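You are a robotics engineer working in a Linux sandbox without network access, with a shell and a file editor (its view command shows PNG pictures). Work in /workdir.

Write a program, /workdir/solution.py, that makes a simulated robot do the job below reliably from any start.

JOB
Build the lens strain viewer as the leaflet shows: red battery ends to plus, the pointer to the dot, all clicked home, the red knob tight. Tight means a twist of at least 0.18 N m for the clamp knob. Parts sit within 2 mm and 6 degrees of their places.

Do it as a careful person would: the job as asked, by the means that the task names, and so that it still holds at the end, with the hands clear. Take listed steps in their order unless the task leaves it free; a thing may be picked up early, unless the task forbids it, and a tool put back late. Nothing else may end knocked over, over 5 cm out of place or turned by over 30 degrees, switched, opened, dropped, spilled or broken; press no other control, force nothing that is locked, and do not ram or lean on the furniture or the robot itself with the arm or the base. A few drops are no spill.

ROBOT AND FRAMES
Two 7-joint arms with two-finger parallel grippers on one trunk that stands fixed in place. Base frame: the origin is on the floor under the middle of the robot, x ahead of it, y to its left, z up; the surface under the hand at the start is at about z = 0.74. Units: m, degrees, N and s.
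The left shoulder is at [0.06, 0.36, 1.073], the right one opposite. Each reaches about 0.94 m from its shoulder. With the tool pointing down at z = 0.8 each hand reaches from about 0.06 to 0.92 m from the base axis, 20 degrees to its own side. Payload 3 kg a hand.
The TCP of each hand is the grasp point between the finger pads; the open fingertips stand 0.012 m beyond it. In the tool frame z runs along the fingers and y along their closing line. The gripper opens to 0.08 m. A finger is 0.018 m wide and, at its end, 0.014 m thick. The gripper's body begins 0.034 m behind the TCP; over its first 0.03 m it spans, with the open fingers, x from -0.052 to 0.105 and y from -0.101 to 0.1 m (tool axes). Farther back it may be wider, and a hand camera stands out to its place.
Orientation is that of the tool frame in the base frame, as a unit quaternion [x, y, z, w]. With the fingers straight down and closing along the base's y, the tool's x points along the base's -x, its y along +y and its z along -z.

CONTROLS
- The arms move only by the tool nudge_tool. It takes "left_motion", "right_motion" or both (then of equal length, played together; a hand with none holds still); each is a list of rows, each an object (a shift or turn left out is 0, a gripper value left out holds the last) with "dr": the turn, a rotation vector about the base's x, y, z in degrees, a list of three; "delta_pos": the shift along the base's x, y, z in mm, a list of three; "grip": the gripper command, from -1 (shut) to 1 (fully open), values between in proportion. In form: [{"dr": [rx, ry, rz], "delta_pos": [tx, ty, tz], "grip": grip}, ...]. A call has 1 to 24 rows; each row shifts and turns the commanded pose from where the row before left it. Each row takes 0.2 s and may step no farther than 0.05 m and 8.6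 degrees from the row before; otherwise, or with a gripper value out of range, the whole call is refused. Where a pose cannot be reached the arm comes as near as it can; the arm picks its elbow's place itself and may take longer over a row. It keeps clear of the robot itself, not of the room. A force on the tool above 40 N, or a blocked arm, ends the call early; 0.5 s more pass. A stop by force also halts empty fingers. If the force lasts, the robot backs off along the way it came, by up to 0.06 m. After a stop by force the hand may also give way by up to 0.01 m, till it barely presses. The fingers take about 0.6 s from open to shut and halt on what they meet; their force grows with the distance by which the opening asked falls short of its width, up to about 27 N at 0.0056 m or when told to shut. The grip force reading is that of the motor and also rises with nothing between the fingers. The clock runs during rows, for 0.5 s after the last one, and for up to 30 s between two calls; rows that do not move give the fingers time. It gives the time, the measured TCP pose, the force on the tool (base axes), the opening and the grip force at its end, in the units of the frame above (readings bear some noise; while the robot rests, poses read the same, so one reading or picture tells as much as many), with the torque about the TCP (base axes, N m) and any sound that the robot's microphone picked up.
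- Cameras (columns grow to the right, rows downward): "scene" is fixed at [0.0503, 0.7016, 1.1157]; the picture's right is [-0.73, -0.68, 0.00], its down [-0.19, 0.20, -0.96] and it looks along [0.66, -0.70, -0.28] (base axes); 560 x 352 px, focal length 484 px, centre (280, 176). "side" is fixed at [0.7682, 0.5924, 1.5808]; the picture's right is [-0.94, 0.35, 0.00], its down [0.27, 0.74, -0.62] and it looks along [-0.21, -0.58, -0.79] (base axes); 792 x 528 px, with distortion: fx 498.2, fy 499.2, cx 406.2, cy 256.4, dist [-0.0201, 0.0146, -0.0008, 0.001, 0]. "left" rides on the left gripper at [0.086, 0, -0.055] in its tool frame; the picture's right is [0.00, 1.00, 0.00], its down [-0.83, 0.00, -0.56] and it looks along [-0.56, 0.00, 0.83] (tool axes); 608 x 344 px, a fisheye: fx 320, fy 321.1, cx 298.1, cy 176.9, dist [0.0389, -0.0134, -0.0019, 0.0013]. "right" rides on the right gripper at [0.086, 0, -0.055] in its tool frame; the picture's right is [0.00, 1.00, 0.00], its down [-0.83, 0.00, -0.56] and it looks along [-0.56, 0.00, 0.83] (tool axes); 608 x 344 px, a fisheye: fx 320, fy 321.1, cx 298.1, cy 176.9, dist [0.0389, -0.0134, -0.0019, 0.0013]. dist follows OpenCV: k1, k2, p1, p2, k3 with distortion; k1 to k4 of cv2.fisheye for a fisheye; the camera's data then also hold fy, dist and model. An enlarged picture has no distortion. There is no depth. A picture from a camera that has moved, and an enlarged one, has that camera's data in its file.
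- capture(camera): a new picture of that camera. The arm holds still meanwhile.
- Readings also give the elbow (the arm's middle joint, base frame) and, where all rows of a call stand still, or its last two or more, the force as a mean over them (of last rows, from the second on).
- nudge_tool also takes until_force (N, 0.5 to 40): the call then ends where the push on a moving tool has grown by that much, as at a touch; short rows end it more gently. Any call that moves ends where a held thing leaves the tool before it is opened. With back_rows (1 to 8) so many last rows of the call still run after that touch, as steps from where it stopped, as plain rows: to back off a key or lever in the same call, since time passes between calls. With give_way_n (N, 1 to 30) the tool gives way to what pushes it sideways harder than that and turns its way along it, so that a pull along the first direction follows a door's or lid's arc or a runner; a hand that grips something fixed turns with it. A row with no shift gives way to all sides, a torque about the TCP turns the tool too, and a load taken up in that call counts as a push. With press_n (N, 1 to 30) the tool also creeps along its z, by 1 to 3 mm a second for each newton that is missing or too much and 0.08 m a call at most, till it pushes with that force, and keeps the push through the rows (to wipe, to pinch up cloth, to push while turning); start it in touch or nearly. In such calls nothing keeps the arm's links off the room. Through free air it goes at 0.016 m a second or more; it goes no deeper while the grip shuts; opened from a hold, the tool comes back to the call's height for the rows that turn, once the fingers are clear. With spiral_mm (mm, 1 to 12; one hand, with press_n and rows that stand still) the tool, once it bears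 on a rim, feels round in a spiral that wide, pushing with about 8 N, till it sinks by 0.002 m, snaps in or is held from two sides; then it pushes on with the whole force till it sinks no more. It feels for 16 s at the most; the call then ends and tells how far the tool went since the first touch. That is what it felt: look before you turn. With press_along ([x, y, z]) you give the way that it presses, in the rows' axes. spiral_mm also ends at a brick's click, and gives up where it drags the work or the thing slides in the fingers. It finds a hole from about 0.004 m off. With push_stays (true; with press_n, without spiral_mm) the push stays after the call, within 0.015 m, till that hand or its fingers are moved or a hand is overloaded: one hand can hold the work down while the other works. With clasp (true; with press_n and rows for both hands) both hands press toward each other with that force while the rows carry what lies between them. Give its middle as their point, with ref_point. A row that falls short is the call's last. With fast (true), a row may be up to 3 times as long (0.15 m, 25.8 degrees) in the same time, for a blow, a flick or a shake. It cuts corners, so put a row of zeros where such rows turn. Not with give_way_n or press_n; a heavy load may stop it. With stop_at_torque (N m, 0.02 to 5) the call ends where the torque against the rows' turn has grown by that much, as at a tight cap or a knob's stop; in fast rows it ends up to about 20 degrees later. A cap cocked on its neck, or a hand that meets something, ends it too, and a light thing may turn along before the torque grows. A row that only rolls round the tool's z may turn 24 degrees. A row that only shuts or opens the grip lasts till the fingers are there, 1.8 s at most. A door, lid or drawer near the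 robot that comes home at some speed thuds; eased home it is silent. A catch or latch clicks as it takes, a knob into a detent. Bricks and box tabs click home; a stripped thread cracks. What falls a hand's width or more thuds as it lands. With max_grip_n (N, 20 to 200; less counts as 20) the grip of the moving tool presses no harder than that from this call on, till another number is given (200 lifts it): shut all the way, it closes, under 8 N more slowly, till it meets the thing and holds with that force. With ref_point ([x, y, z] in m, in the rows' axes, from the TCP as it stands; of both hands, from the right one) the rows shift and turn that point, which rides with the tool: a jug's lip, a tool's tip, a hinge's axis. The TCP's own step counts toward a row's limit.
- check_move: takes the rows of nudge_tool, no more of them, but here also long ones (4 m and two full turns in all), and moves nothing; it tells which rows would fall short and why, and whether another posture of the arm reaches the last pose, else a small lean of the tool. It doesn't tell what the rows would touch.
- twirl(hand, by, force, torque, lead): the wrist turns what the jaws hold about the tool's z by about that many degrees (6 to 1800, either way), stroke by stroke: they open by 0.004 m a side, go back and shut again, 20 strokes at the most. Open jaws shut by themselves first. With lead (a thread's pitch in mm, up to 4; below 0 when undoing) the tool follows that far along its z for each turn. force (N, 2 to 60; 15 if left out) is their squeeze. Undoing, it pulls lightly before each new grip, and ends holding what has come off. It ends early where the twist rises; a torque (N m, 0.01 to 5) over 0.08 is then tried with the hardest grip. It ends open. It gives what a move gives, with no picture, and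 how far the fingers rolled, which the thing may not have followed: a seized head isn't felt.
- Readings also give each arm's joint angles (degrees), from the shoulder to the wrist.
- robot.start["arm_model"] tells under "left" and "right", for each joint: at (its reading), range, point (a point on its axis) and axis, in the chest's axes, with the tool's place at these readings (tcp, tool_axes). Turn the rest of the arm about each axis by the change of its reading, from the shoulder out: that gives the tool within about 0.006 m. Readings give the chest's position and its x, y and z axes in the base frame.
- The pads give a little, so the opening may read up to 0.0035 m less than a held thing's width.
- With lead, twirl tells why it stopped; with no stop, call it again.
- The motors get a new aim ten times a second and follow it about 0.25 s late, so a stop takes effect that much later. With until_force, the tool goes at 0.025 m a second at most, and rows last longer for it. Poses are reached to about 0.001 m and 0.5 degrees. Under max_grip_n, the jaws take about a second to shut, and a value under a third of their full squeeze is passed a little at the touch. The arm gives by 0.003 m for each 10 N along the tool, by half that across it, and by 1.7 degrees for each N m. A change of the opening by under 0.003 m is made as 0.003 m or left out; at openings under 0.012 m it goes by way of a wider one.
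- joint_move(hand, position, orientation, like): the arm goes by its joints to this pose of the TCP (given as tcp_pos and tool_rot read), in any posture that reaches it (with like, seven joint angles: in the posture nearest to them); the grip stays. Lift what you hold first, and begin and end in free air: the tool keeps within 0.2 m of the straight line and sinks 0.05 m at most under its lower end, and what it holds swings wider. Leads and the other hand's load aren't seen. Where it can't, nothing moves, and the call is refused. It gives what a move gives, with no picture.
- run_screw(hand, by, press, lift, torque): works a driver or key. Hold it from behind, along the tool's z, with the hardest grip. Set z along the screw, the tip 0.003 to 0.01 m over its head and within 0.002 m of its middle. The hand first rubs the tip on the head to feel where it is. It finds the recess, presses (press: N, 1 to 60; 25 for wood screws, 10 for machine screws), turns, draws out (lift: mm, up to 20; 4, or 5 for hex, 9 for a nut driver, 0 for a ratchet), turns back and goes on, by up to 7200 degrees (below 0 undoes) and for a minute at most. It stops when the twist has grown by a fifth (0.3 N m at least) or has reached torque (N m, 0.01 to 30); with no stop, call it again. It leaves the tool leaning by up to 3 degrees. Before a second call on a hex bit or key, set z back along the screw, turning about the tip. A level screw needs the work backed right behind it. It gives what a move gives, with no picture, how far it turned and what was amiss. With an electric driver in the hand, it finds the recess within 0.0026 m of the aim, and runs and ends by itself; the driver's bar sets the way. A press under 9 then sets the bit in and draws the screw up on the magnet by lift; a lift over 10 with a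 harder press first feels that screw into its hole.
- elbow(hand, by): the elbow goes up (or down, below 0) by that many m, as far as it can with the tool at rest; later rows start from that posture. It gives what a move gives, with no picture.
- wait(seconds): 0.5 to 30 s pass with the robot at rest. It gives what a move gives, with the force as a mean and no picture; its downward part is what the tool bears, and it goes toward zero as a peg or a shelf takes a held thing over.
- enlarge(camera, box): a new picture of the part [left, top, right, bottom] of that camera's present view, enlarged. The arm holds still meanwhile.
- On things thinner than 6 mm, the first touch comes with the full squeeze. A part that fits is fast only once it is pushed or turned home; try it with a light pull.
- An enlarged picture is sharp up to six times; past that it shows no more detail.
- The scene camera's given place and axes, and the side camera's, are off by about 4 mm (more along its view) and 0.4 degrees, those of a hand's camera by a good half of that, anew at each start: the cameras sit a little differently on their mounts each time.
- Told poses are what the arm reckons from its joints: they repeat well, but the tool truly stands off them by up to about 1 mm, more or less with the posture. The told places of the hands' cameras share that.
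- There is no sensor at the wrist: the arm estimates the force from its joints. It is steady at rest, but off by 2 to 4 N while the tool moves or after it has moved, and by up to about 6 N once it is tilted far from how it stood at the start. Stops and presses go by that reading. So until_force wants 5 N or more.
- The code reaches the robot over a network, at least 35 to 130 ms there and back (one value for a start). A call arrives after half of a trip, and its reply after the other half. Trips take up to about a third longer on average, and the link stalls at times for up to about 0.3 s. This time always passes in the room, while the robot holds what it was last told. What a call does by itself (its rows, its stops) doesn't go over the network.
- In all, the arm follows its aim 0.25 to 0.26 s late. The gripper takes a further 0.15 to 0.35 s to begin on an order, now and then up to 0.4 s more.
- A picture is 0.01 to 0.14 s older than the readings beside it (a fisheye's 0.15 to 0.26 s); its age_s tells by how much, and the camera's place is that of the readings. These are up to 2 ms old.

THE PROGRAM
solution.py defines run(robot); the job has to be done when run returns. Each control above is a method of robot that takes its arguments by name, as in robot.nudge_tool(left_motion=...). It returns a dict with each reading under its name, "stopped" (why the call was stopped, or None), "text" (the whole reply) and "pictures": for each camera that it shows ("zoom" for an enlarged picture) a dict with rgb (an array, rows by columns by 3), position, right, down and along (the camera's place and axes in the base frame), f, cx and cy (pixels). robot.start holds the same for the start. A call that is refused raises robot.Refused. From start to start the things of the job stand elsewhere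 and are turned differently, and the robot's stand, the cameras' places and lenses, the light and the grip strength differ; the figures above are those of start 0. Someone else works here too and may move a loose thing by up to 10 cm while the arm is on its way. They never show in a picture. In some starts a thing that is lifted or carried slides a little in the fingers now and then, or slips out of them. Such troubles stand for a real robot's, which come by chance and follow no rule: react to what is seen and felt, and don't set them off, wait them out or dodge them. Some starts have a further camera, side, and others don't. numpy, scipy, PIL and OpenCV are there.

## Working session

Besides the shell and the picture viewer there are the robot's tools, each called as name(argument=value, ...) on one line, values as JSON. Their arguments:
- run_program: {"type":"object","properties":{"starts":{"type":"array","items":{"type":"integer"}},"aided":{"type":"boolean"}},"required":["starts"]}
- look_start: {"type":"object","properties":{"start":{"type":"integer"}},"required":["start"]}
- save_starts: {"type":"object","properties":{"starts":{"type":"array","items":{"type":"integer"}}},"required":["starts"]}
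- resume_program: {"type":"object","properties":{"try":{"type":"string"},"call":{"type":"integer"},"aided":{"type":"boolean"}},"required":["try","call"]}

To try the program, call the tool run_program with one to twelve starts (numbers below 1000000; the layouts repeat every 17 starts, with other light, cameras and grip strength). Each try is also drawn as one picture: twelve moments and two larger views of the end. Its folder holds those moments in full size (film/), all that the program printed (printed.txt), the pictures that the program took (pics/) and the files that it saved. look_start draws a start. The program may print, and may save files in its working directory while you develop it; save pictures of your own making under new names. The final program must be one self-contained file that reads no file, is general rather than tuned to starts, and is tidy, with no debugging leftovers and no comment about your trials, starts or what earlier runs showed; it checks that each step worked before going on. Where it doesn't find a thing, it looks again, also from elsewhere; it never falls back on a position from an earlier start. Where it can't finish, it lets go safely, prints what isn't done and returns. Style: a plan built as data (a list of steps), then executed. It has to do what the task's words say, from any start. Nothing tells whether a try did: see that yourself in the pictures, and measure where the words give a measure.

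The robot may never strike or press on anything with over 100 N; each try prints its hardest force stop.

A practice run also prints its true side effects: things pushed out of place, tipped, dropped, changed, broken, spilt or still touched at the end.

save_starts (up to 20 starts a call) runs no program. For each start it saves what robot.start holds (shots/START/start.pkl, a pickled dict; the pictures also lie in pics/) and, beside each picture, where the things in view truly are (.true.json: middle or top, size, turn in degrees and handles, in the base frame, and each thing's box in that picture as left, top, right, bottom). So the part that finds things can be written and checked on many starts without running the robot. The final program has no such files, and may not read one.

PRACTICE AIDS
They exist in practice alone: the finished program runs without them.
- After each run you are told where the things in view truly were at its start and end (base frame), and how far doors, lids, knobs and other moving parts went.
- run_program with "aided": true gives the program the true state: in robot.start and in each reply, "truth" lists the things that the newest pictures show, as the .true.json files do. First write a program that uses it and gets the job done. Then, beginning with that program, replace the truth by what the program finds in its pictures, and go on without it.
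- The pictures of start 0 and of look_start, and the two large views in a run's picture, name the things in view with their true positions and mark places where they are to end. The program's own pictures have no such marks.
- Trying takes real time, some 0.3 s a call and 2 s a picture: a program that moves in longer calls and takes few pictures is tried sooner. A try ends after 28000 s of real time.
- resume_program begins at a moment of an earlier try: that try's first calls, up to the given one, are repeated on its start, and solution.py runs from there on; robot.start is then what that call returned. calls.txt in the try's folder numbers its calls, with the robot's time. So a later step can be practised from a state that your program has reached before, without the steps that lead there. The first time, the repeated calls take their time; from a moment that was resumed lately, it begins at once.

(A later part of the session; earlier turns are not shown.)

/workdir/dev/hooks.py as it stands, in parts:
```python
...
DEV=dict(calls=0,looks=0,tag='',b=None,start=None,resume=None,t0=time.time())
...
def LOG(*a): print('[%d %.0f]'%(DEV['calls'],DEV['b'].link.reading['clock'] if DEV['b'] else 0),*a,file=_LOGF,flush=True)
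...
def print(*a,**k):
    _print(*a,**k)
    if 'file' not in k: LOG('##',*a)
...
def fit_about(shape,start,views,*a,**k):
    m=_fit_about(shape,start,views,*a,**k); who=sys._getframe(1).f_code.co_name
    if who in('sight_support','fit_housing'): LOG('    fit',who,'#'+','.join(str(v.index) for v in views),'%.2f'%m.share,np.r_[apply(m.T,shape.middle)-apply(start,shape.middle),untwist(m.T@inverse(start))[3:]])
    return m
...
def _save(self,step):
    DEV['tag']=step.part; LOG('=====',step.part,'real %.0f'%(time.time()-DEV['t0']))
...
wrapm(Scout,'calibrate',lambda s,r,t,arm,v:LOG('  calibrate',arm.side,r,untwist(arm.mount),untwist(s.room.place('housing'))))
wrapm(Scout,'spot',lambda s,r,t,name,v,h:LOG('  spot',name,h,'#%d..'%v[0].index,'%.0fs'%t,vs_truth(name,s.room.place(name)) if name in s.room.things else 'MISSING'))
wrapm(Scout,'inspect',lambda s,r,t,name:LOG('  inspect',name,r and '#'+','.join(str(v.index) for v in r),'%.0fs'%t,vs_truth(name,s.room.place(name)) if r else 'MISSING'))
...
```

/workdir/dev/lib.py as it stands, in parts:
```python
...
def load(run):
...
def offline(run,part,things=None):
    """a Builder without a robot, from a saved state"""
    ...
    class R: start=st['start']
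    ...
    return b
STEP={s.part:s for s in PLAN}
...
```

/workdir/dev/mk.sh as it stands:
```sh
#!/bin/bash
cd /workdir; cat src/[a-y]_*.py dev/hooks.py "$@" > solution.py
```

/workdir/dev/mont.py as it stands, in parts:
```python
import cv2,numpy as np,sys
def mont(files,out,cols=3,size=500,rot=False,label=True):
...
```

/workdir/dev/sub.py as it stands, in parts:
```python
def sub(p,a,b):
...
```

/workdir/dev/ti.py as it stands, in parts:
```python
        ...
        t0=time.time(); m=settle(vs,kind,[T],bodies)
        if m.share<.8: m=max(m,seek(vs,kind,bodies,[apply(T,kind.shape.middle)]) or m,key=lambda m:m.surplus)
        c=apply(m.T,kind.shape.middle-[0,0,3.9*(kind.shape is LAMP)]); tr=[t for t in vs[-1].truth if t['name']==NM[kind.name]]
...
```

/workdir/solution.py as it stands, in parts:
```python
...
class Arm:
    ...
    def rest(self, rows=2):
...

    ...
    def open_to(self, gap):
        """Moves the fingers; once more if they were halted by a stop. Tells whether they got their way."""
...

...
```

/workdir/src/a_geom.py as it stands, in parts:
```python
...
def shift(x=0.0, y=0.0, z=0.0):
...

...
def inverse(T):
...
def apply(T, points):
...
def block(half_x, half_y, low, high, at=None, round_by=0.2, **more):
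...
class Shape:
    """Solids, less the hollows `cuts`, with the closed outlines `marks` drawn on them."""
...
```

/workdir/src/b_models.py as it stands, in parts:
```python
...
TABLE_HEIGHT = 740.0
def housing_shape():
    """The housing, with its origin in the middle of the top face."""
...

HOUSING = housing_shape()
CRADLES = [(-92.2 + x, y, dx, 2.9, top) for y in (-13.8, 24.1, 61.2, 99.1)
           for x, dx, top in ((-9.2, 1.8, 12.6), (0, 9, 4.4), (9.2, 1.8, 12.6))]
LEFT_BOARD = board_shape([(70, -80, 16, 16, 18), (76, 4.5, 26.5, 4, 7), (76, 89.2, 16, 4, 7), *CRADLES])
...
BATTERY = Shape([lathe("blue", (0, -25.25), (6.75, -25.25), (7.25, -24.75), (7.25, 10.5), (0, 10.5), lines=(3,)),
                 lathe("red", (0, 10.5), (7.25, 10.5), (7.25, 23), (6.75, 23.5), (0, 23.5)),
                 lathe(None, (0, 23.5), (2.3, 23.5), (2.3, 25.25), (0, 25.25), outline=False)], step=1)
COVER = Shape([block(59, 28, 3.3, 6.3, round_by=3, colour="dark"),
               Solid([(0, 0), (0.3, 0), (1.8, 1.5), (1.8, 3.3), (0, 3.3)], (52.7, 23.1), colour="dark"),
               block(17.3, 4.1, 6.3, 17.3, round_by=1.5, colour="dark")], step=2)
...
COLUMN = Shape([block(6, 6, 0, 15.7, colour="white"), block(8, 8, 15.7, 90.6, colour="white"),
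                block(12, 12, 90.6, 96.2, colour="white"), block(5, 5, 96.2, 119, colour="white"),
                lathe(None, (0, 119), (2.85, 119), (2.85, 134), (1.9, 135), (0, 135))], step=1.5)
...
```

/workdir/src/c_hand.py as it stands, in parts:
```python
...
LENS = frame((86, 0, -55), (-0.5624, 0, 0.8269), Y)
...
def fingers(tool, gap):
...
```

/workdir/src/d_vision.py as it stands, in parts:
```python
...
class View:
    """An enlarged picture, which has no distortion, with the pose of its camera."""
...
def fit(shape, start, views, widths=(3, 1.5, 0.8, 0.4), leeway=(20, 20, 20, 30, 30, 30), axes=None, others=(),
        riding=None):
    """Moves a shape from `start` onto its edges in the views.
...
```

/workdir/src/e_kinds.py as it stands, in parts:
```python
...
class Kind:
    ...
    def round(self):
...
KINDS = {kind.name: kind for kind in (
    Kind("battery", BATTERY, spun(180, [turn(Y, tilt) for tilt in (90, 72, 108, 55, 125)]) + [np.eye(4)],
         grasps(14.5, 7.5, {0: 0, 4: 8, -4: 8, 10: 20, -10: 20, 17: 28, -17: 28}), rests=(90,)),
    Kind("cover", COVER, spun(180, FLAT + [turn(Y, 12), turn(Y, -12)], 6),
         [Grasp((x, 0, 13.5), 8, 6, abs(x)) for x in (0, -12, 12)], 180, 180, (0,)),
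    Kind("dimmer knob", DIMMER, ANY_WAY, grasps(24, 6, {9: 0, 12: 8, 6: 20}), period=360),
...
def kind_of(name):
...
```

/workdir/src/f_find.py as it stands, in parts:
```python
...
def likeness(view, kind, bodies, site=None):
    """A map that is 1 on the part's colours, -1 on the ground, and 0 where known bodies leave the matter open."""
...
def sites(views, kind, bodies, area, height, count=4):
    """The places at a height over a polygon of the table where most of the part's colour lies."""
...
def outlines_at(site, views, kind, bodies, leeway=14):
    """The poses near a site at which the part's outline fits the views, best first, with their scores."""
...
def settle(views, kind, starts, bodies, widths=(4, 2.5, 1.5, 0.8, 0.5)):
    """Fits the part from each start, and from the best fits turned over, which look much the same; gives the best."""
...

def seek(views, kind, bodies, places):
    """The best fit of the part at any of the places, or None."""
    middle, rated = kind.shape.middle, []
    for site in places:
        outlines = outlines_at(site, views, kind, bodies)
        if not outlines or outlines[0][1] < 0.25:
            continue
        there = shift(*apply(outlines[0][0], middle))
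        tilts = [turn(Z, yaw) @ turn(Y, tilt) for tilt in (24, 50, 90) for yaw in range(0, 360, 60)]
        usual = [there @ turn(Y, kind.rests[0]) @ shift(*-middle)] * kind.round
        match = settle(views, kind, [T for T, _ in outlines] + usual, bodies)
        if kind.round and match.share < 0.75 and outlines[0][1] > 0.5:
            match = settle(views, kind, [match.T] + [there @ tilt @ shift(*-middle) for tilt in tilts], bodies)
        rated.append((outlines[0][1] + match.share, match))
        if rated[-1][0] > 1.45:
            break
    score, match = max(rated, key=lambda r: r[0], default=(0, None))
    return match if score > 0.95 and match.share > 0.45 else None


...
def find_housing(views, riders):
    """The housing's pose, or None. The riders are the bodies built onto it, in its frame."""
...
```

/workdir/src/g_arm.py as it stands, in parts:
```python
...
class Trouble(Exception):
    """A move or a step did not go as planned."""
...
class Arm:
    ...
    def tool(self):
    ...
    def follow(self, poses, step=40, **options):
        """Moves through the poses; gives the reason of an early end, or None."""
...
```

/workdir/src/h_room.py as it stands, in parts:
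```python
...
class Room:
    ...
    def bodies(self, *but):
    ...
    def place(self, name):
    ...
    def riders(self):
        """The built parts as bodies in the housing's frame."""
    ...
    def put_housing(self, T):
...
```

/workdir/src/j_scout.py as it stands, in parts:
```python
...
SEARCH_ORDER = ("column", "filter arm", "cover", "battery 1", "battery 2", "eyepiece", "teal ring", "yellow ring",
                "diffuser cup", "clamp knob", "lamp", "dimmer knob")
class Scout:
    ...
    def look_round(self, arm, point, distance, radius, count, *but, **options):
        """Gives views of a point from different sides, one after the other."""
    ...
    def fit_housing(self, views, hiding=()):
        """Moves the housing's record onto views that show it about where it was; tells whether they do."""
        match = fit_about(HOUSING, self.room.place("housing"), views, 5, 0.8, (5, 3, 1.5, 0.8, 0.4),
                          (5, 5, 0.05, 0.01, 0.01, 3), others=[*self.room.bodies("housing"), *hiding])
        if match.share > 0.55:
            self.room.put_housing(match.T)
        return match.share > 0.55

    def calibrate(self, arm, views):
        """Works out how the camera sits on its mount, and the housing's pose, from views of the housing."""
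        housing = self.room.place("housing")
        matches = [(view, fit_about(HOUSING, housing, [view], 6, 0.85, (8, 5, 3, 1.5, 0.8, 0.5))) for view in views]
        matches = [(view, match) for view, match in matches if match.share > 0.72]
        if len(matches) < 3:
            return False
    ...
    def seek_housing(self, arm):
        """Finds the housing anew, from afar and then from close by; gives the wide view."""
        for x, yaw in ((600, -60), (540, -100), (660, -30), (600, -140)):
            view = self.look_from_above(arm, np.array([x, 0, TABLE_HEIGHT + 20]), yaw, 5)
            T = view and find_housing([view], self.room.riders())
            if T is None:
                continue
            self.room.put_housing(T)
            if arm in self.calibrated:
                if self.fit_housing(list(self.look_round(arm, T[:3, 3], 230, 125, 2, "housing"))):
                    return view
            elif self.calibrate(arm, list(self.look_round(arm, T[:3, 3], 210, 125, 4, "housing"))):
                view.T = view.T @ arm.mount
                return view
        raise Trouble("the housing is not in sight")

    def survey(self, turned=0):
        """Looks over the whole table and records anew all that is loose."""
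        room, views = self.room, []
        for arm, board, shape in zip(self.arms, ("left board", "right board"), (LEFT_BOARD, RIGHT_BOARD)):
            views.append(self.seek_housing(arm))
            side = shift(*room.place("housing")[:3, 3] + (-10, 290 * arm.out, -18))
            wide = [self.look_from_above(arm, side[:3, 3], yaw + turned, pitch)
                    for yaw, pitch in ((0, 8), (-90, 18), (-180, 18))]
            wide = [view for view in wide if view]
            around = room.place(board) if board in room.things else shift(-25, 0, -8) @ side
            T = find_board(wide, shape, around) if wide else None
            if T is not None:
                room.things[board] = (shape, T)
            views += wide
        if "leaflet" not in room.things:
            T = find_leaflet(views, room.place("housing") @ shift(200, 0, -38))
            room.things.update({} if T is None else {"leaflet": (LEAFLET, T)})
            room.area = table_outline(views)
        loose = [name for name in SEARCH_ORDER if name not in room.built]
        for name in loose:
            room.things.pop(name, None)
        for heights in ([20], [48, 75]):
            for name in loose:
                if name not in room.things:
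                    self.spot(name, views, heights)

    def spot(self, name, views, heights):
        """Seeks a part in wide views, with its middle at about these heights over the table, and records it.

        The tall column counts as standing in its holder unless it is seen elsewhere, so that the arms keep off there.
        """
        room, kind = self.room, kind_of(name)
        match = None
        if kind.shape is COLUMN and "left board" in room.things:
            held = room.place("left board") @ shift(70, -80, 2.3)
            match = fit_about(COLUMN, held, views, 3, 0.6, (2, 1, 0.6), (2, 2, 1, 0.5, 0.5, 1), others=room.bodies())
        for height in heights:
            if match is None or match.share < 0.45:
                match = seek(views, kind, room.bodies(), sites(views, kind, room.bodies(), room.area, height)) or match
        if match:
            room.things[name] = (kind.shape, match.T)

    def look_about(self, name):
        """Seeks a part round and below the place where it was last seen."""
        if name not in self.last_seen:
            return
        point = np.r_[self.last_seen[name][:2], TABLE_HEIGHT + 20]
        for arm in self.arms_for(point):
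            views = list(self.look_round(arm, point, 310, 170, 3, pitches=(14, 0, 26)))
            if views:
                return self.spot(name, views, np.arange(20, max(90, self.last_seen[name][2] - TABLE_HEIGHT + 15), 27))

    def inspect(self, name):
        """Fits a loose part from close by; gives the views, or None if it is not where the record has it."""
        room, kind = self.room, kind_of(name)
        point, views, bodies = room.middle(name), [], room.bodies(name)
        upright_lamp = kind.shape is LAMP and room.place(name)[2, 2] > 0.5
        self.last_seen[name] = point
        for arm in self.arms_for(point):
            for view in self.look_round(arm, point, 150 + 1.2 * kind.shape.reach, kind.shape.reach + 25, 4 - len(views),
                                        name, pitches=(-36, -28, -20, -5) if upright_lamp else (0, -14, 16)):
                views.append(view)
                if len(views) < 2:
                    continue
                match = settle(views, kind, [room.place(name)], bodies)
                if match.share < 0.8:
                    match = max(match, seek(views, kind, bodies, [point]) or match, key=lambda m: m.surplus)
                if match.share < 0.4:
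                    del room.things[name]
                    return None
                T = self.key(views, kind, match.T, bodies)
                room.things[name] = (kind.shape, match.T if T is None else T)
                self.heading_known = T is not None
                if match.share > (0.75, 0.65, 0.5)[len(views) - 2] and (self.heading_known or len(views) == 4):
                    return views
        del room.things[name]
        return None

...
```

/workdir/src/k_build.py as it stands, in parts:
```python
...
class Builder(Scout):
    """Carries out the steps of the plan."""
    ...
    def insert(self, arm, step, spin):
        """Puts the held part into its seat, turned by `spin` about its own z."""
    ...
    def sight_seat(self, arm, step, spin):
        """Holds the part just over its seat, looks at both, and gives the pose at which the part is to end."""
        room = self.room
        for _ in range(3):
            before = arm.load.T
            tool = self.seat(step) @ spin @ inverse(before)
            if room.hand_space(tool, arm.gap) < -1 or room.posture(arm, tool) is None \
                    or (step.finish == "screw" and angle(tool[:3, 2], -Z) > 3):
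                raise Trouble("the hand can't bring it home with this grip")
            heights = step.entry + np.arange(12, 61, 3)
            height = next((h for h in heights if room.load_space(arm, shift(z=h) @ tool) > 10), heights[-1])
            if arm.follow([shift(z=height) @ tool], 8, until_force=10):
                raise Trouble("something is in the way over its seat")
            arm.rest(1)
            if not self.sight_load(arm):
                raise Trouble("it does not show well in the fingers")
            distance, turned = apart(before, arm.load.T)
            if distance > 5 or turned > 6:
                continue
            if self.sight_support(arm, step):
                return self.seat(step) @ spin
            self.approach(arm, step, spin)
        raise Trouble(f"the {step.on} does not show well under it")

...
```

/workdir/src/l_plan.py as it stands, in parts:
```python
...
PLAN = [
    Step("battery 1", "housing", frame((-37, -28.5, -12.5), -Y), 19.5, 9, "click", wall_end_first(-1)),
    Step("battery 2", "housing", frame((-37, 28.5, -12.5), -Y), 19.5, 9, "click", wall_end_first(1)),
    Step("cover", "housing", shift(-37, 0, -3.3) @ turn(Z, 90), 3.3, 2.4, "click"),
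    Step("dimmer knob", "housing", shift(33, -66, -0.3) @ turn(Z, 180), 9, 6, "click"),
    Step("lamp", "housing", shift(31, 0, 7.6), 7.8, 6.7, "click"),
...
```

View /workdir/pics/a.png

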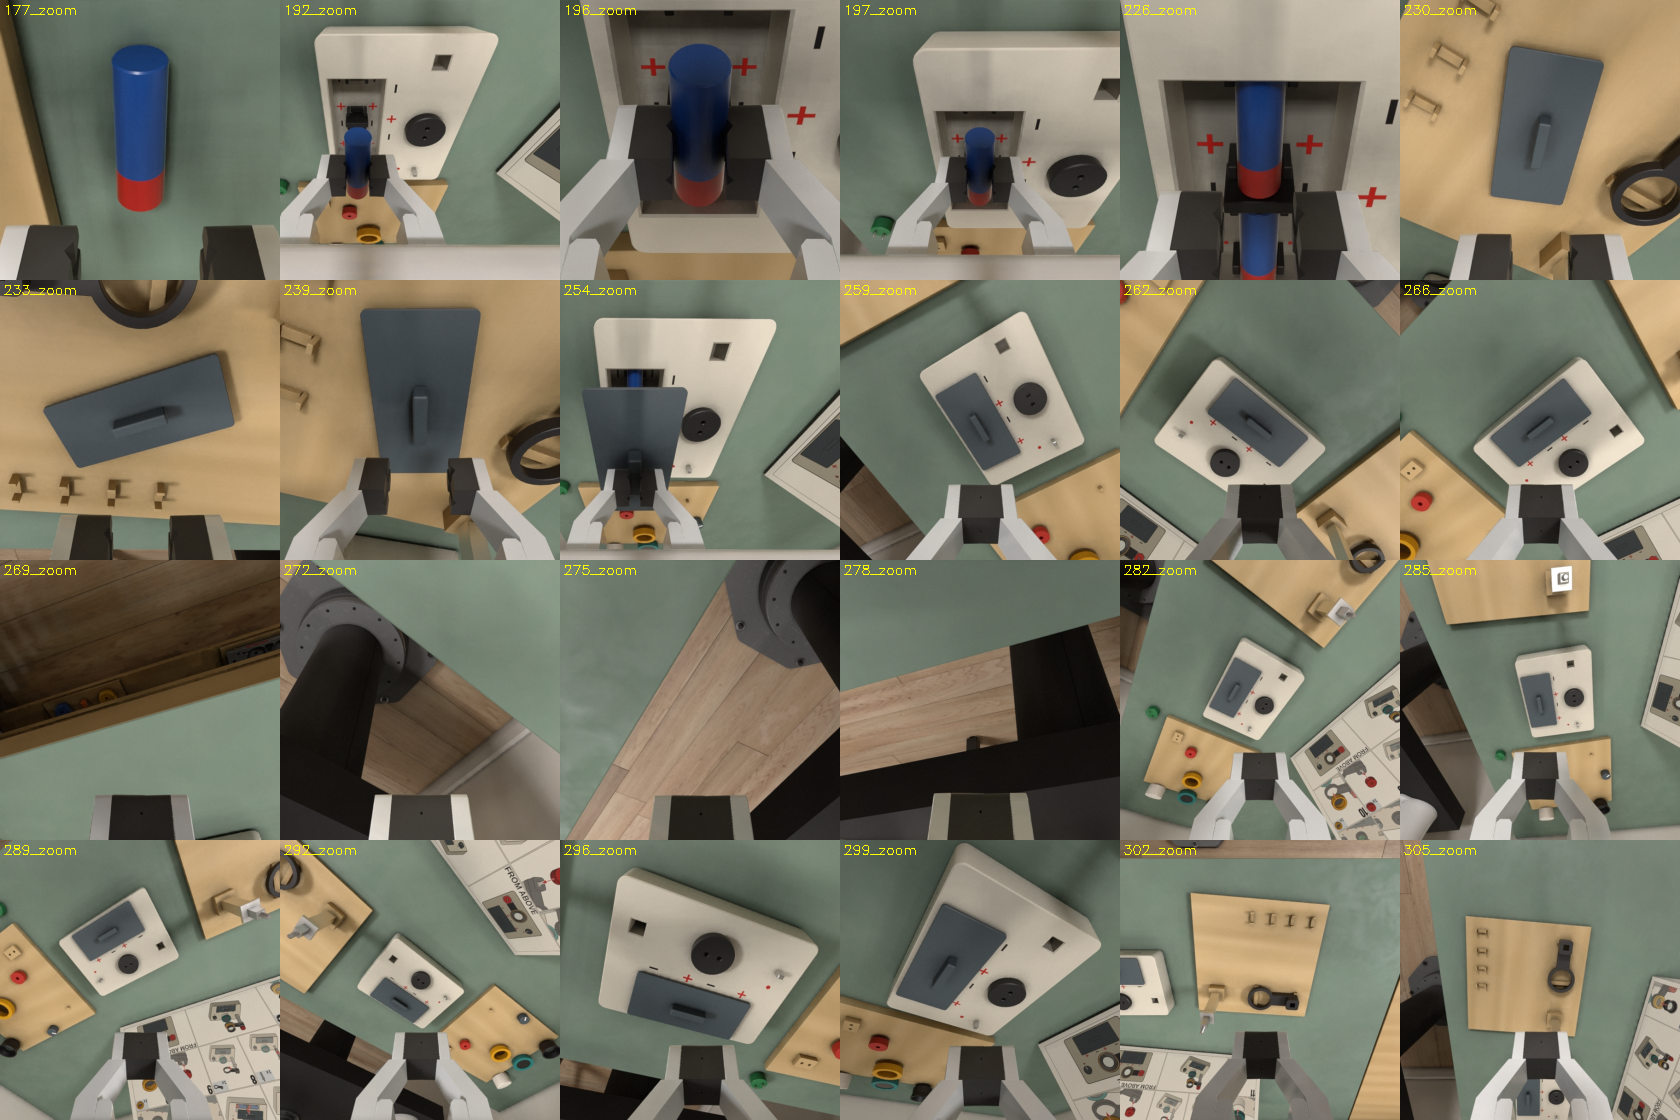

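```bash
cd /workdir && sed -n 222,230p runs/044_start211/calls.txt; cat dev/drop.py; cat > dev/r.py <<'EOF'
def run(robot):
    b=Builder(robot); b.survey(); _save(b,PLAN[0])
EOF
dev/mk.sh dev/r.py
```

```text
222 331.5 s nudge_tool
223 332.2 s nudge_tool
224 332.3 s enlarge
225 335.9 s nudge_tool
226 337.9 s nudge_tool
227 339.3 s joint_move
228 340.1 s nudge_tool
229 340.1 s enlarge
230 344.2 s joint_move
# stress test: lets some parts fall on their way to the seat
_approach=Builder.approach; DROPPED=set()
def _dropping(self,arm,step,spin):
    if 'rng' not in DEV: DEV['rng']=np.random.default_rng(int(abs(DEV['start']['pictures']['left']['rgb'].astype(int).sum()))%100000)
    rng=DEV['rng']
    if step.part not in DROPPED:
        DROPPED.add(step.part)
        if rng.random()<(0.75 if step.part in('cover','column','filter arm') else 0.2):
            first,last,ends=self.room.route(arm,shift(z=step.entry+60)@self.seat(step)@spin@inverse(arm.load.T))
            arm.move([first],25); j=ends[0]+rng.uniform(0.1,1)*(ends[1]-ends[0]); T=arm.chain.forward(j)[0]; arm.swing(j,T)
            arm.open_to(arm.gap+8); arm.rest(3); arm.open_to(0); raise Trouble('DROP TEST at %s'%T[:3,3].round())
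    return _approach(self,arm,step,spin)
Builder.approach=_dropping
```

run_program(starts=[211], aided=true)

```text
start 211: the program ran to its end; ended at 71 s after 52 calls; force stops 0; side effects: none; picture: runs/045_start211/film.png
truly, at the start (base frame, m): diffuser cup middle [0.492, -0.413, 0.761], turned -90.0 degrees; teal filter ring middle [0.581, -0.393, 0.758], turned 117.0 degrees; filter arm middle [0.615, 0.323, 0.771], turned -95.0 degrees; yellow filter ring middle [0.567, -0.309, 0.761], turned 123.0 degrees; eyepiece middle [0.662, -0.388, 0.766], turned 97.0 degrees; battery middle [0.442, 0.17, 0.759], turned 34.0 degrees; battery middle [0.69, 0.249, 0.747], turned -98.0 degrees; battery cover middle [0.521, 0.297, 0.761], turned 110.0 degrees; lamp module middle [0.41, -0.154, 0.751], turned 137.0 degrees; square column middle [0.6, 0.202, 0.821], turned -95.0 degrees; clamp knob middle [0.528, -0.215, 0.759], turned -147.0 degrees; dimmer knob middle [0.677, -0.259, 0.76], turned 134.0 degrees; left strain viewer parts board middle [0.537, 0.287, 0.755], turned -95.0 degrees; right strain viewer parts board middle [0.57, -0.27, 0.75], turned -88.0 degrees; viewer housing middle [0.579, 0.005, 0.764], turned -90.0 degrees; strain viewer leaflet middle [0.885, 0.078, 0.873], turned -97.0 degrees
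truly, at the end (base frame, m): diffuser cup middle [0.492, -0.413, 0.761], turned -90.0 degrees; teal filter ring middle [0.581, -0.393, 0.758], turned 117.0 degrees; filter arm middle [0.615, 0.323, 0.771], turned -95.0 degrees; yellow filter ring middle [0.567, -0.309, 0.761], turned 123.0 degrees; eyepiece middle [0.662, -0.388, 0.766], turned 97.0 degrees; battery middle [0.442, 0.17, 0.759], turned 34.0 degrees; battery middle [0.69, 0.249, 0.747], turned -98.0 degrees; battery cover middle [0.521, 0.297, 0.761], turned 110.0 degrees; lamp module middle [0.41, -0.154, 0.751], turned 137.0 degrees; square column middle [0.6, 0.202, 0.821], turned -95.0 degrees; clamp knob middle [0.528, -0.215, 0.759], turned -147.0 degrees; dimmer knob middle [0.677, -0.259, 0.76], turned 134.0 degrees; right strain viewer parts board middle [0.57, -0.27, 0.75], turned -88.0 degrees; viewer housing middle [0.579, 0.005, 0.764], turned -90.0 degrees
```

```bash
cd /workdir && cat runs/044_start211/pics/259_zoom.json | head -c 700; echo; cat >> dev/lib.py <<'EOF'
def plain(run,numbers,arm,gap=0):
    """views of a run without hooks"""
    V=[]
    for n in numbers:
        f=glob.glob('/workdir/runs/%s*/pics/%03d_zoom.png'%(run,n))[0]; j=json.load(open(f[:-3]+'json')); j['rgb']=np.ascontiguousarray(cv2.imread(f)[:,:,::-1])
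        v=View(j); v.tool=v.T@inverse(LENS); v.T=v.T@arm.mount; v.hand,v.cast,v.index=fingers(v.tool,gap),arm.cast,n; V.append(v)
    return V
def restore(b,run,part):
    st=pickle.load(open(glob.glob('/workdir/runs/%s*/state_%s.pkl'%(run,part.replace(' ','_')))[0],'rb'))
    for a in b.arms: a.mount,a.cast,_=st['arms'][a.side]
EOF
cat > /tmp/c.py <<'EOF'
import sys; sys.path.insert(0,'/workdir/dev')
from lib import *
b=offline('045','battery 1'); restore(b,'045','battery 1'); room=b.room
for n in('battery 1','battery 2'): room.things[n]=(BATTERY,b.seat(STEP[n])); room.built.append(n)
del room.things['cover']
V=plain('044_start211',(259,262,266),b.arms[0]); kind=KINDS['cover']
for h in (20,47,74):
    S=sites(V,kind,room.bodies(),room.area,h); print(h,S.round())
    for s in S:
        o=outlines_at(s,V,kind,room.bodies()); print('    ',s.round(),[(apply(T,COVER.middle).round(),round(sc,2)) for T,sc in o[:2]])
    m=seek(V,kind,room.bodies(),S); print('  seek',m and (m.T[:3,3].round(),m.share))
seat=b.seat(STEP['cover']); m=settle(V,kind,[seat],room.bodies()); print('from seat',m.T[:3,3],m.share)
W=plain('044_start211',(282,285,289,292),b.arms[0])
for v in W:
    T=find_housing([v],room.riders()); print(v.index,T if T is None else T[:3,3].round(),fit(HOUSING,room.place('housing'),[v],(5,3,1.5),(9,9,4,1,1,5),others=room.bodies('housing')).share)
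C=plain('044_start211',(296,299),b.arms[0])
print(fit(HOUSING,room.place('housing'),C,(5,3,1.5,.8,.4),(5,5,.05,.01,.01,3),others=room.bodies('housing')).share)
ims=[]
for v in V:
    l,s=likeness(v,kind,room.bodies(),apply(seat,COVER.middle)); ims+= [v.rgb[:,:,::-1].copy(),cv2.cvtColor(np.uint8(127+127*l),cv2.COLOR_GRAY2BGR)]
mont(ims,'/workdir/pics/a.png',6,280)
EOF
python /tmp/c.py
```

```text
{"position": [0.5957, 0.0976, 1.0498], "right": [0.867, -0.4982, -0.0031], "down": [-0.4657, -0.8127, 0.3501], "along": [-0.1769, -0.3022, -0.9367], "f": 510.8, "cx": 301.3, "cy": 304.5, "age_s": 0.208}
20 [[545.  -1. 760.]
 [329.  20. 760.]]
     [545.  -1. 760.] []
     [329.  20. 760.] [(array([339.,  36., 758.]), np.float64(0.35)), (array([317.,  33., 766.]), np.float64(0.29))]
  seek (array([322.,  39., 746.]), np.float32(0.7179739))
47 [[542.   5. 787.]
 [329.  17. 787.]]
     [542.   5. 787.] [(array([542.,   5., 787.]), np.float64(1.0))]
     [329.  17. 787.] []
  seek (array([542.,   4., 774.]), np.float32(0.8692053))
74 [[536.   8. 814.]
 [368.  26. 814.]]
     [536.   8. 814.] [(array([541.,   5., 797.]), np.float64(0.87)), (array([541.,   5., 797.]), np.float64(0.82))]
     [368.  26. 814.] [(array([361.,  43., 797.]), np.float64(0.35)), (array([353.,  43., 797.]), np.float64(0.27))]
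  seek (array([542.,   4., 774.]), np.float32(0.86733))
from seat [541.58   4.06 774.19] 0.87230515
282 None 0.5713574
285 None 0.57839596
289 None 0.4949008
292 [578.   4. 778.] 0.5874167
0.57417244
```

View /workdir/pics/a.png

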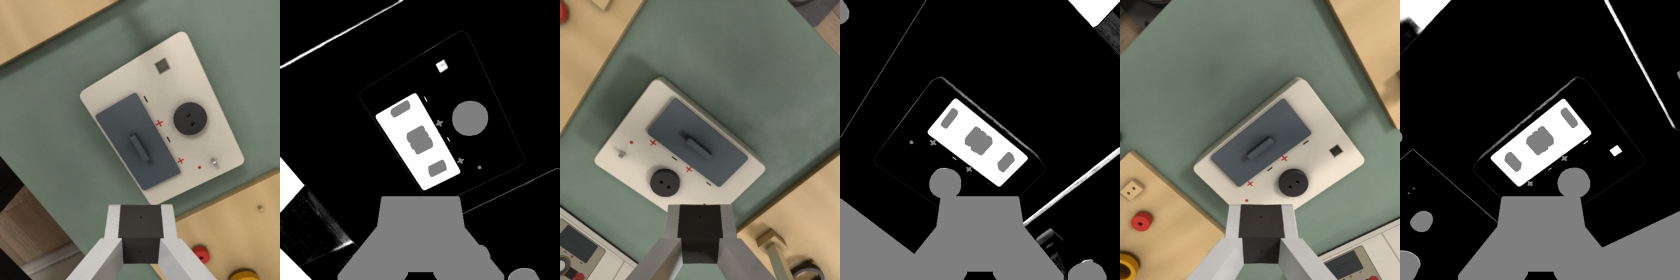

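```bash
cd /workdir && cat > /tmp/e.py <<'EOF'
import sys; sys.path.insert(0,'/workdir/dev')
from sub import sub
sub('src/f_find.py','''    """The best fit of the part at any of the places, or None."""
    middle, rated = kind.shape.middle, []
''','''    """The best fit of the part at any of the places, with its rating by outline and edges, from 0 to 2."""
    middle, rated = kind.shape.middle, [(0, None)]
''')
sub('src/f_find.py','''        rated.append((outlines[0][1] + match.share, match))
        if rated[-1][0] > 1.45:
            break
    score, match = max(rated, key=lambda r: r[0], default=(0, None))
    return match if score > 0.95 and match.share > 0.45 else None
''','''        if match.share > 0.45:
            rated.append((outlines[0][1] + match.share, match))
        if rated[-1][0] > SURE:
            break
    return max(rated, key=lambda r: r[0])
''')
sub('src/f_find.py','''def seek(views, kind, bodies, places):
''','''LIKELY, SURE = 0.95, 1.45


def seek(views, kind, bodies, places):
''')
sub('src/b_models.py','''HOUSING = housing_shape()
''','''HOUSING = housing_shape()
OVER_BAY = Shape([block(28, 59, 0, 4, shift(-37))], step=8)
''')
sub('src/j_scout.py','''        """Moves the housing's record onto views that show it about where it was; tells whether they do."""
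        match = fit_about(HOUSING, self.room.place("housing"), views, 5, 0.8, (5, 3, 1.5, 0.8, 0.4),
                          (5, 5, 0.05, 0.01, 0.01, 3), others=[*self.room.bodies("housing"), *hiding])
        if match.share > 0.55:
            self.room.put_housing(match.T)
        return match.share > 0.55
''','''        """Moves the housing's record onto views that show it about where it was; tells whether they do.

        The second try leaves out the battery bay, which a fallen part may hide.
        """
        T = self.room.place("housing")
        for fallen, least in (([], 0.55), ([(OVER_BAY, T)], 0.6)):
            match = fit_about(HOUSING, T, views, 5, 0.8, (5, 3, 1.5, 0.8, 0.4), (5, 5, 0.05, 0.01, 0.01, 3),
                              others=[*self.room.bodies("housing"), *hiding, *fallen])
            if match.share > least:
                self.room.put_housing(match.T)
                return True
        return False
''')
sub('src/j_scout.py','''            T = view and find_housing([view], self.room.riders())
            if T is None:
                continue
            self.room.put_housing(T)
            if arm in self.calibrated:
                if self.fit_housing(list(self.look_round(arm, T[:3, 3], 230, 125, 2, "housing"))):
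                    return view
            elif self.calibrate(arm, list(self.look_round(arm, T[:3, 3], 210, 125, 4, "housing"))):
''','''            T = view and find_housing([view], self.room.riders())
            if T is not None:
                self.room.put_housing(T)
            if view is None or "housing" not in self.room.things:
                continue
            point = self.room.place("housing")[:3, 3]
            if arm in self.calibrated:
                if self.fit_housing(list(self.look_round(arm, point, 230, 125, 2, "housing"))):
                    return view
            elif self.calibrate(arm, list(self.look_round(arm, point, 210, 125, 4, "housing"))):
''')
sub('src/j_scout.py','''        for heights in ([20], [48, 75]):
            for name in loose:
                if name not in room.things:
                    self.spot(name, views, heights)

    def spot(self, name, views, heights):
        """Seeks a part in wide views, with its middle at about these heights over the table, and records it.

        The tall column counts as standing in its holder unless it is seen elsewhere, so that the arms keep off there.
        """
        room, kind = self.room, kind_of(name)
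        match = None
        if kind.shape is COLUMN and "left board" in room.things:
            held = room.place("left board") @ shift(70, -80, 2.3)
            match = fit_about(COLUMN, held, views, 3, 0.6, (2, 1, 0.6), (2, 2, 1, 0.5, 0.5, 1), others=room.bodies())
        for height in heights:
            if match is None or match.share < 0.45:
                match = seek(views, kind, room.bodies(), sites(views, kind, room.bodies(), room.area, height)) or match
        if match:
            room.things[name] = (kind.shape, match.T)
''','''        ratings = {name: self.spot(name, views, [20]) for name in loose}
        for name in loose:
            if ratings[name] < SURE:
                self.spot(name, views, [48, 75, 102, 130], ratings[name])

    def spot(self, name, views, heights, least=LIKELY):
        """Seeks a part in wide views, with its middle at about these heights over the table; gives the best rating.

        A find is recorded if it rates above `least`. The tall column counts as standing in its holder unless it is seen
        elsewhere, so that the arms keep off there.
        """
        room, kind, bodies = self.room, kind_of(name), self.room.bodies(name)
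        if kind.shape is COLUMN and "left board" in room.things and name not in room.things:
            held = room.place("left board") @ shift(70, -80, 2.3)
            match = fit_about(COLUMN, held, views, 3, 0.6, (2, 1, 0.6), (2, 2, 1, 0.5, 0.5, 1), others=bodies)
            room.things[name] = (COLUMN, match.T)
            if match.share > 0.45:
                return SURE
        places = (site for height in heights for site in sites(views, kind, bodies, room.area, height))
        rating, match = seek(views, kind, bodies, places)
        if rating > least:
            room.things[name] = (kind.shape, match.T)
        return max(rating, least)
''')
sub('src/j_scout.py','''            if views:
                return self.spot(name, views, np.arange(20, max(90, self.last_seen[name][2] - TABLE_HEIGHT + 15), 27))
''','''            if views:
                self.spot(name, views, np.arange(20, max(90, self.last_seen[name][2] - TABLE_HEIGHT + 15), 27))
                return
''')
sub('src/j_scout.py','''                if match.share < 0.8:
                    match = max(match, seek(views, kind, bodies, [point]) or match, key=lambda m: m.surplus)
''','''                if match.share < 0.8:
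                    rating, other = seek(views, kind, bodies, [point])
                    match = other if rating > LIKELY and other.surplus > match.surplus else match
''')
sub('src/k_build.py','''            if arm.follow([shift(z=height) @ tool], 8, until_force=10):
                raise Trouble("something is in the way over its seat")
''','''            stop = arm.follow([shift(z=height) @ tool], 8, until_force=10)
            if stop:
                raise Trouble(f"the hand was stopped over its seat: {stop}")
''')
sub('dev/hooks.py',"""lambda s,r,t,name,v,h:LOG('  spot',name,h,'#%d..'%v[0].index,'%.0fs'%t,""","""lambda s,r,t,name,v,h,*a:LOG('  spot',name,h,'#%d..'%v[0].index,'%.0fs'%t,'rating %.2f'%r,""")
sub('dev/ti.py',"""        if m.share<.8: m=max(m,seek(vs,kind,bodies,[apply(T,kind.shape.middle)]) or m,key=lambda m:m.surplus)""","""        if m.share<.8: m=max(m,seek(vs,kind,bodies,[apply(T,kind.shape.middle)])[1] or m,key=lambda m:m.surplus)""")
EOF
python /tmp/e.py; cat > dev/tv.py <<'EOF'
"""replays the first survey's spotting: python tv.py RUNGLOB..."""
from lib import *
import time
NM={'battery':'battery','cover':'battery cover','dimmer knob':'dimmer knob','lamp':'lamp module','diffuser cup':'diffuser cup','teal ring':'teal filter ring','column':'square column','filter arm':'filter arm','clamp knob':'clamp knob','yellow ring':'yellow filter ring','eyepiece':'eyepiece'}
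for g in sys.argv[1:]:
  for d in sorted(glob.glob('/workdir/runs/'+g+'*')):
    V=load(d); n=next((k for k,v in enumerate(V) if 'left board' in v.things and 'column' in v.things),len(V))
    b=offline(d.split('/')[-1],'battery 1',V[n].things if n<len(V) else None) if glob.glob(d+'/state_battery_1.pkl') else None
    if b is None: continue
    restore(b,d.split('/')[-1],'battery 1'); room=b.room; W=[v for v in V[:n] if v.tag.endswith('look_from_above')]
    for v in W: v.T=v.tool@LENS@b.arms[v.side=='right'].mount
    tr=[t for v in V[:n] for t in v.truth or []]
    for name in SEARCH_ORDER: room.things.pop(name,None)
    def err(name):
        if name not in room.things: return 999
        k=kind_of(name); return min(np.linalg.norm(np.array(t['centre'])*1000-room.middle(name)) for t in tr if t['name']==NM[k.name])
    t0=time.time(); R={name:b.spot(name,W,[20]) for name in SEARCH_ORDER}; t1=time.time(); out=[]
    for name in SEARCH_ORDER:
        e=err(name)
        if R[name]<SURE:
            r=b.spot(name,W,[48,75,102,130],R[name]); out.append('%s %.2f e%.0f>%.2f e%.0f'%(name,R[name],e,r,err(name)))
        elif e>8: out.append('%s %.2f e%.0f'%(name,R[name],e))
    print(d[-12:],'%.0f+%.0fs'%(t1-t0,time.time()-t1),out,flush=True)
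EOF
cat > /tmp/c.py <<'EOF'
import sys; sys.path.insert(0,'/workdir/dev')
from lib import *
b=offline('045','battery 1'); restore(b,'045','battery 1'); room=b.room
for n in('battery 1','battery 2'): room.things[n]=(BATTERY,b.seat(STEP[n])); room.built.append(n)
del room.things['cover']
V=plain('044_start211',(259,262,266),b.arms[0])
C=plain('044_start211',(296,299),b.arms[0]); T=room.place('housing')
print(fit_about(HOUSING,T,C,5,.8,(5,3,1.5,.8,.4),(5,5,.05,.01,.01,3),others=room.bodies('housing')+[(OVER_BAY,T)]).share)
for d in ((0,15),(0,40),(15,0),(40,0),(0,80),(20,20)):
    S=shift(*d)@T; print(d,fit_about(HOUSING,S,C,5,.8,(5,3,1.5,.8,.4),(5,5,.05,.01,.01,3),others=[(OVER_BAY,S)]).share)
print(b.spot('cover',V,np.arange(20,90,27)),room.place('cover')[:3,3])
EOF
python /tmp/c.py; cd dev; (OMP_NUM_THREADS=1 python tv.py 035 037 > /tmp/tv1.txt 2>&1 &) ; (OMP_NUM_THREADS=1 python tv.py 036 039 042 > /tmp/tv2.txt 2>&1 &); sleep 500; cat /tmp/tv1.txt /tmp/tv2.txt
```

```text
0.88159436
(0, 15) 0.31736594
(0, 40) 0.31746563
(15, 0) 0.30235773
(40, 0) 0.26342466
(0, 80) 0.2972666
(20, 20) 0.12189385
1.8726800084114075 [541.58   4.06 774.19]
/035_start68 51+0s []
/035_start71 54+7s ['battery 2 1.45 e1>1.45 e1']
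/035_start76 60+7s ['yellow ring 1.44 e1>1.50 e1']
/035_start77 74+26s ['battery 2 1.38 e2>1.38 e2']
/035_start78 59+48s ['lamp 1.38 e4>1.38 e4', 'dimmer knob 1.28 e1>1.28 e1']
/035_start79 67+37s ['dimmer knob 1.28 e2>1.28 e2']
/036_start86 40+0s []
/036_start88 88+138s ['eyepiece 1.42 e2>1.42 e2', 'lamp 1.33 e3>1.33 e3', 'dimmer knob 1.36 e2>1.36 e2']
/036_start90 55+22s ['teal ring 1.44 e1>1.44 e1']
/036_start95 62+41s ['dimmer knob 1.34 e0>1.34 e0']
```

```bash
cd /workdir; pgrep -fa tv.py; cat /tmp/tv1.txt /tmp/tv2.txt
```

```text
/035_start68 51+0s []
/035_start71 54+7s ['battery 2 1.45 e1>1.45 e1']
/035_start76 60+7s ['yellow ring 1.44 e1>1.50 e1']
/035_start77 74+26s ['battery 2 1.38 e2>1.38 e2']
/035_start78 59+48s ['lamp 1.38 e4>1.38 e4', 'dimmer knob 1.28 e1>1.28 e1']
/035_start79 67+37s ['dimmer knob 1.28 e2>1.28 e2']
/035_start80 80+55s ['battery 1 1.33 e2>1.33 e2', 'battery 2 1.33 e0>1.33 e0']
/035_start84 52+29s ['dimmer knob 1.43 e1>1.43 e1']
037_start103 50+0s []
037_start105 41+0s []
037_start107 40+0s []
037_start110 70+5s ['lamp 1.33 e5>1.33 e5']
/036_start86 40+0s []
/036_start88 88+138s ['eyepiece 1.42 e2>1.42 e2', 'lamp 1.33 e3>1.33 e3', 'dimmer knob 1.36 e2>1.36 e2']
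/036_start90 55+22s ['teal ring 1.44 e1>1.44 e1']
/036_start95 62+41s ['dimmer knob 1.34 e0>1.34 e0']
/036_start98 72+39s ['battery 2 1.42 e3>1.42 e3', 'lamp 1.45 e3>1.46 e3']
039_start119 79+43s ['eyepiece 1.40 e2>1.40 e2', 'lamp 1.42 e5>1.42 e5', 'dimmer knob 1.45 e1>1.45 e1']
039_start121 57+26s ['battery 2 1.44 e0>1.44 e0']
039_start123 76+50s ['battery 1 1.36 e2>1.36 e2', 'battery 2 1.35 e2>1.35 e2']
039_start125 57+27s ['dimmer knob 1.42 e1>1.42 e1']
```

```bash
cd /workdir && pkill -f tv.py; cat > dev/drop2.py <<'EOF'
# stress test: lets some parts fall just over their seat
_sight_seat=Builder.sight_seat; DROPPED=set()
def _dropping(self,arm,step,spin):
    if 'rng' not in DEV: DEV['rng']=np.random.default_rng(int(abs(DEV['start']['pictures']['left']['rgb'].astype(int).sum()))%100000)
    rng=DEV['rng']
    if step.part not in DROPPED:
        DROPPED.add(step.part)
        if rng.random()<(0.3 if step.part.startswith('battery') else 0.55):
            h=step.entry+rng.uniform(12,50); T=shift(z=h)@self.seat(step)@spin@inverse(arm.load.T)
            arm.follow([T],8,until_force=10)
            arm.open_to(arm.gap+8); arm.rest(3); arm.open_to(0); raise Trouble('DROP TEST from %.0f'%h)
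    return _sight_seat(self,arm,step,spin)
Builder.sight_seat=_dropping
EOF
dev/mk.sh dev/drop2.py
```

```text
(no output)
```

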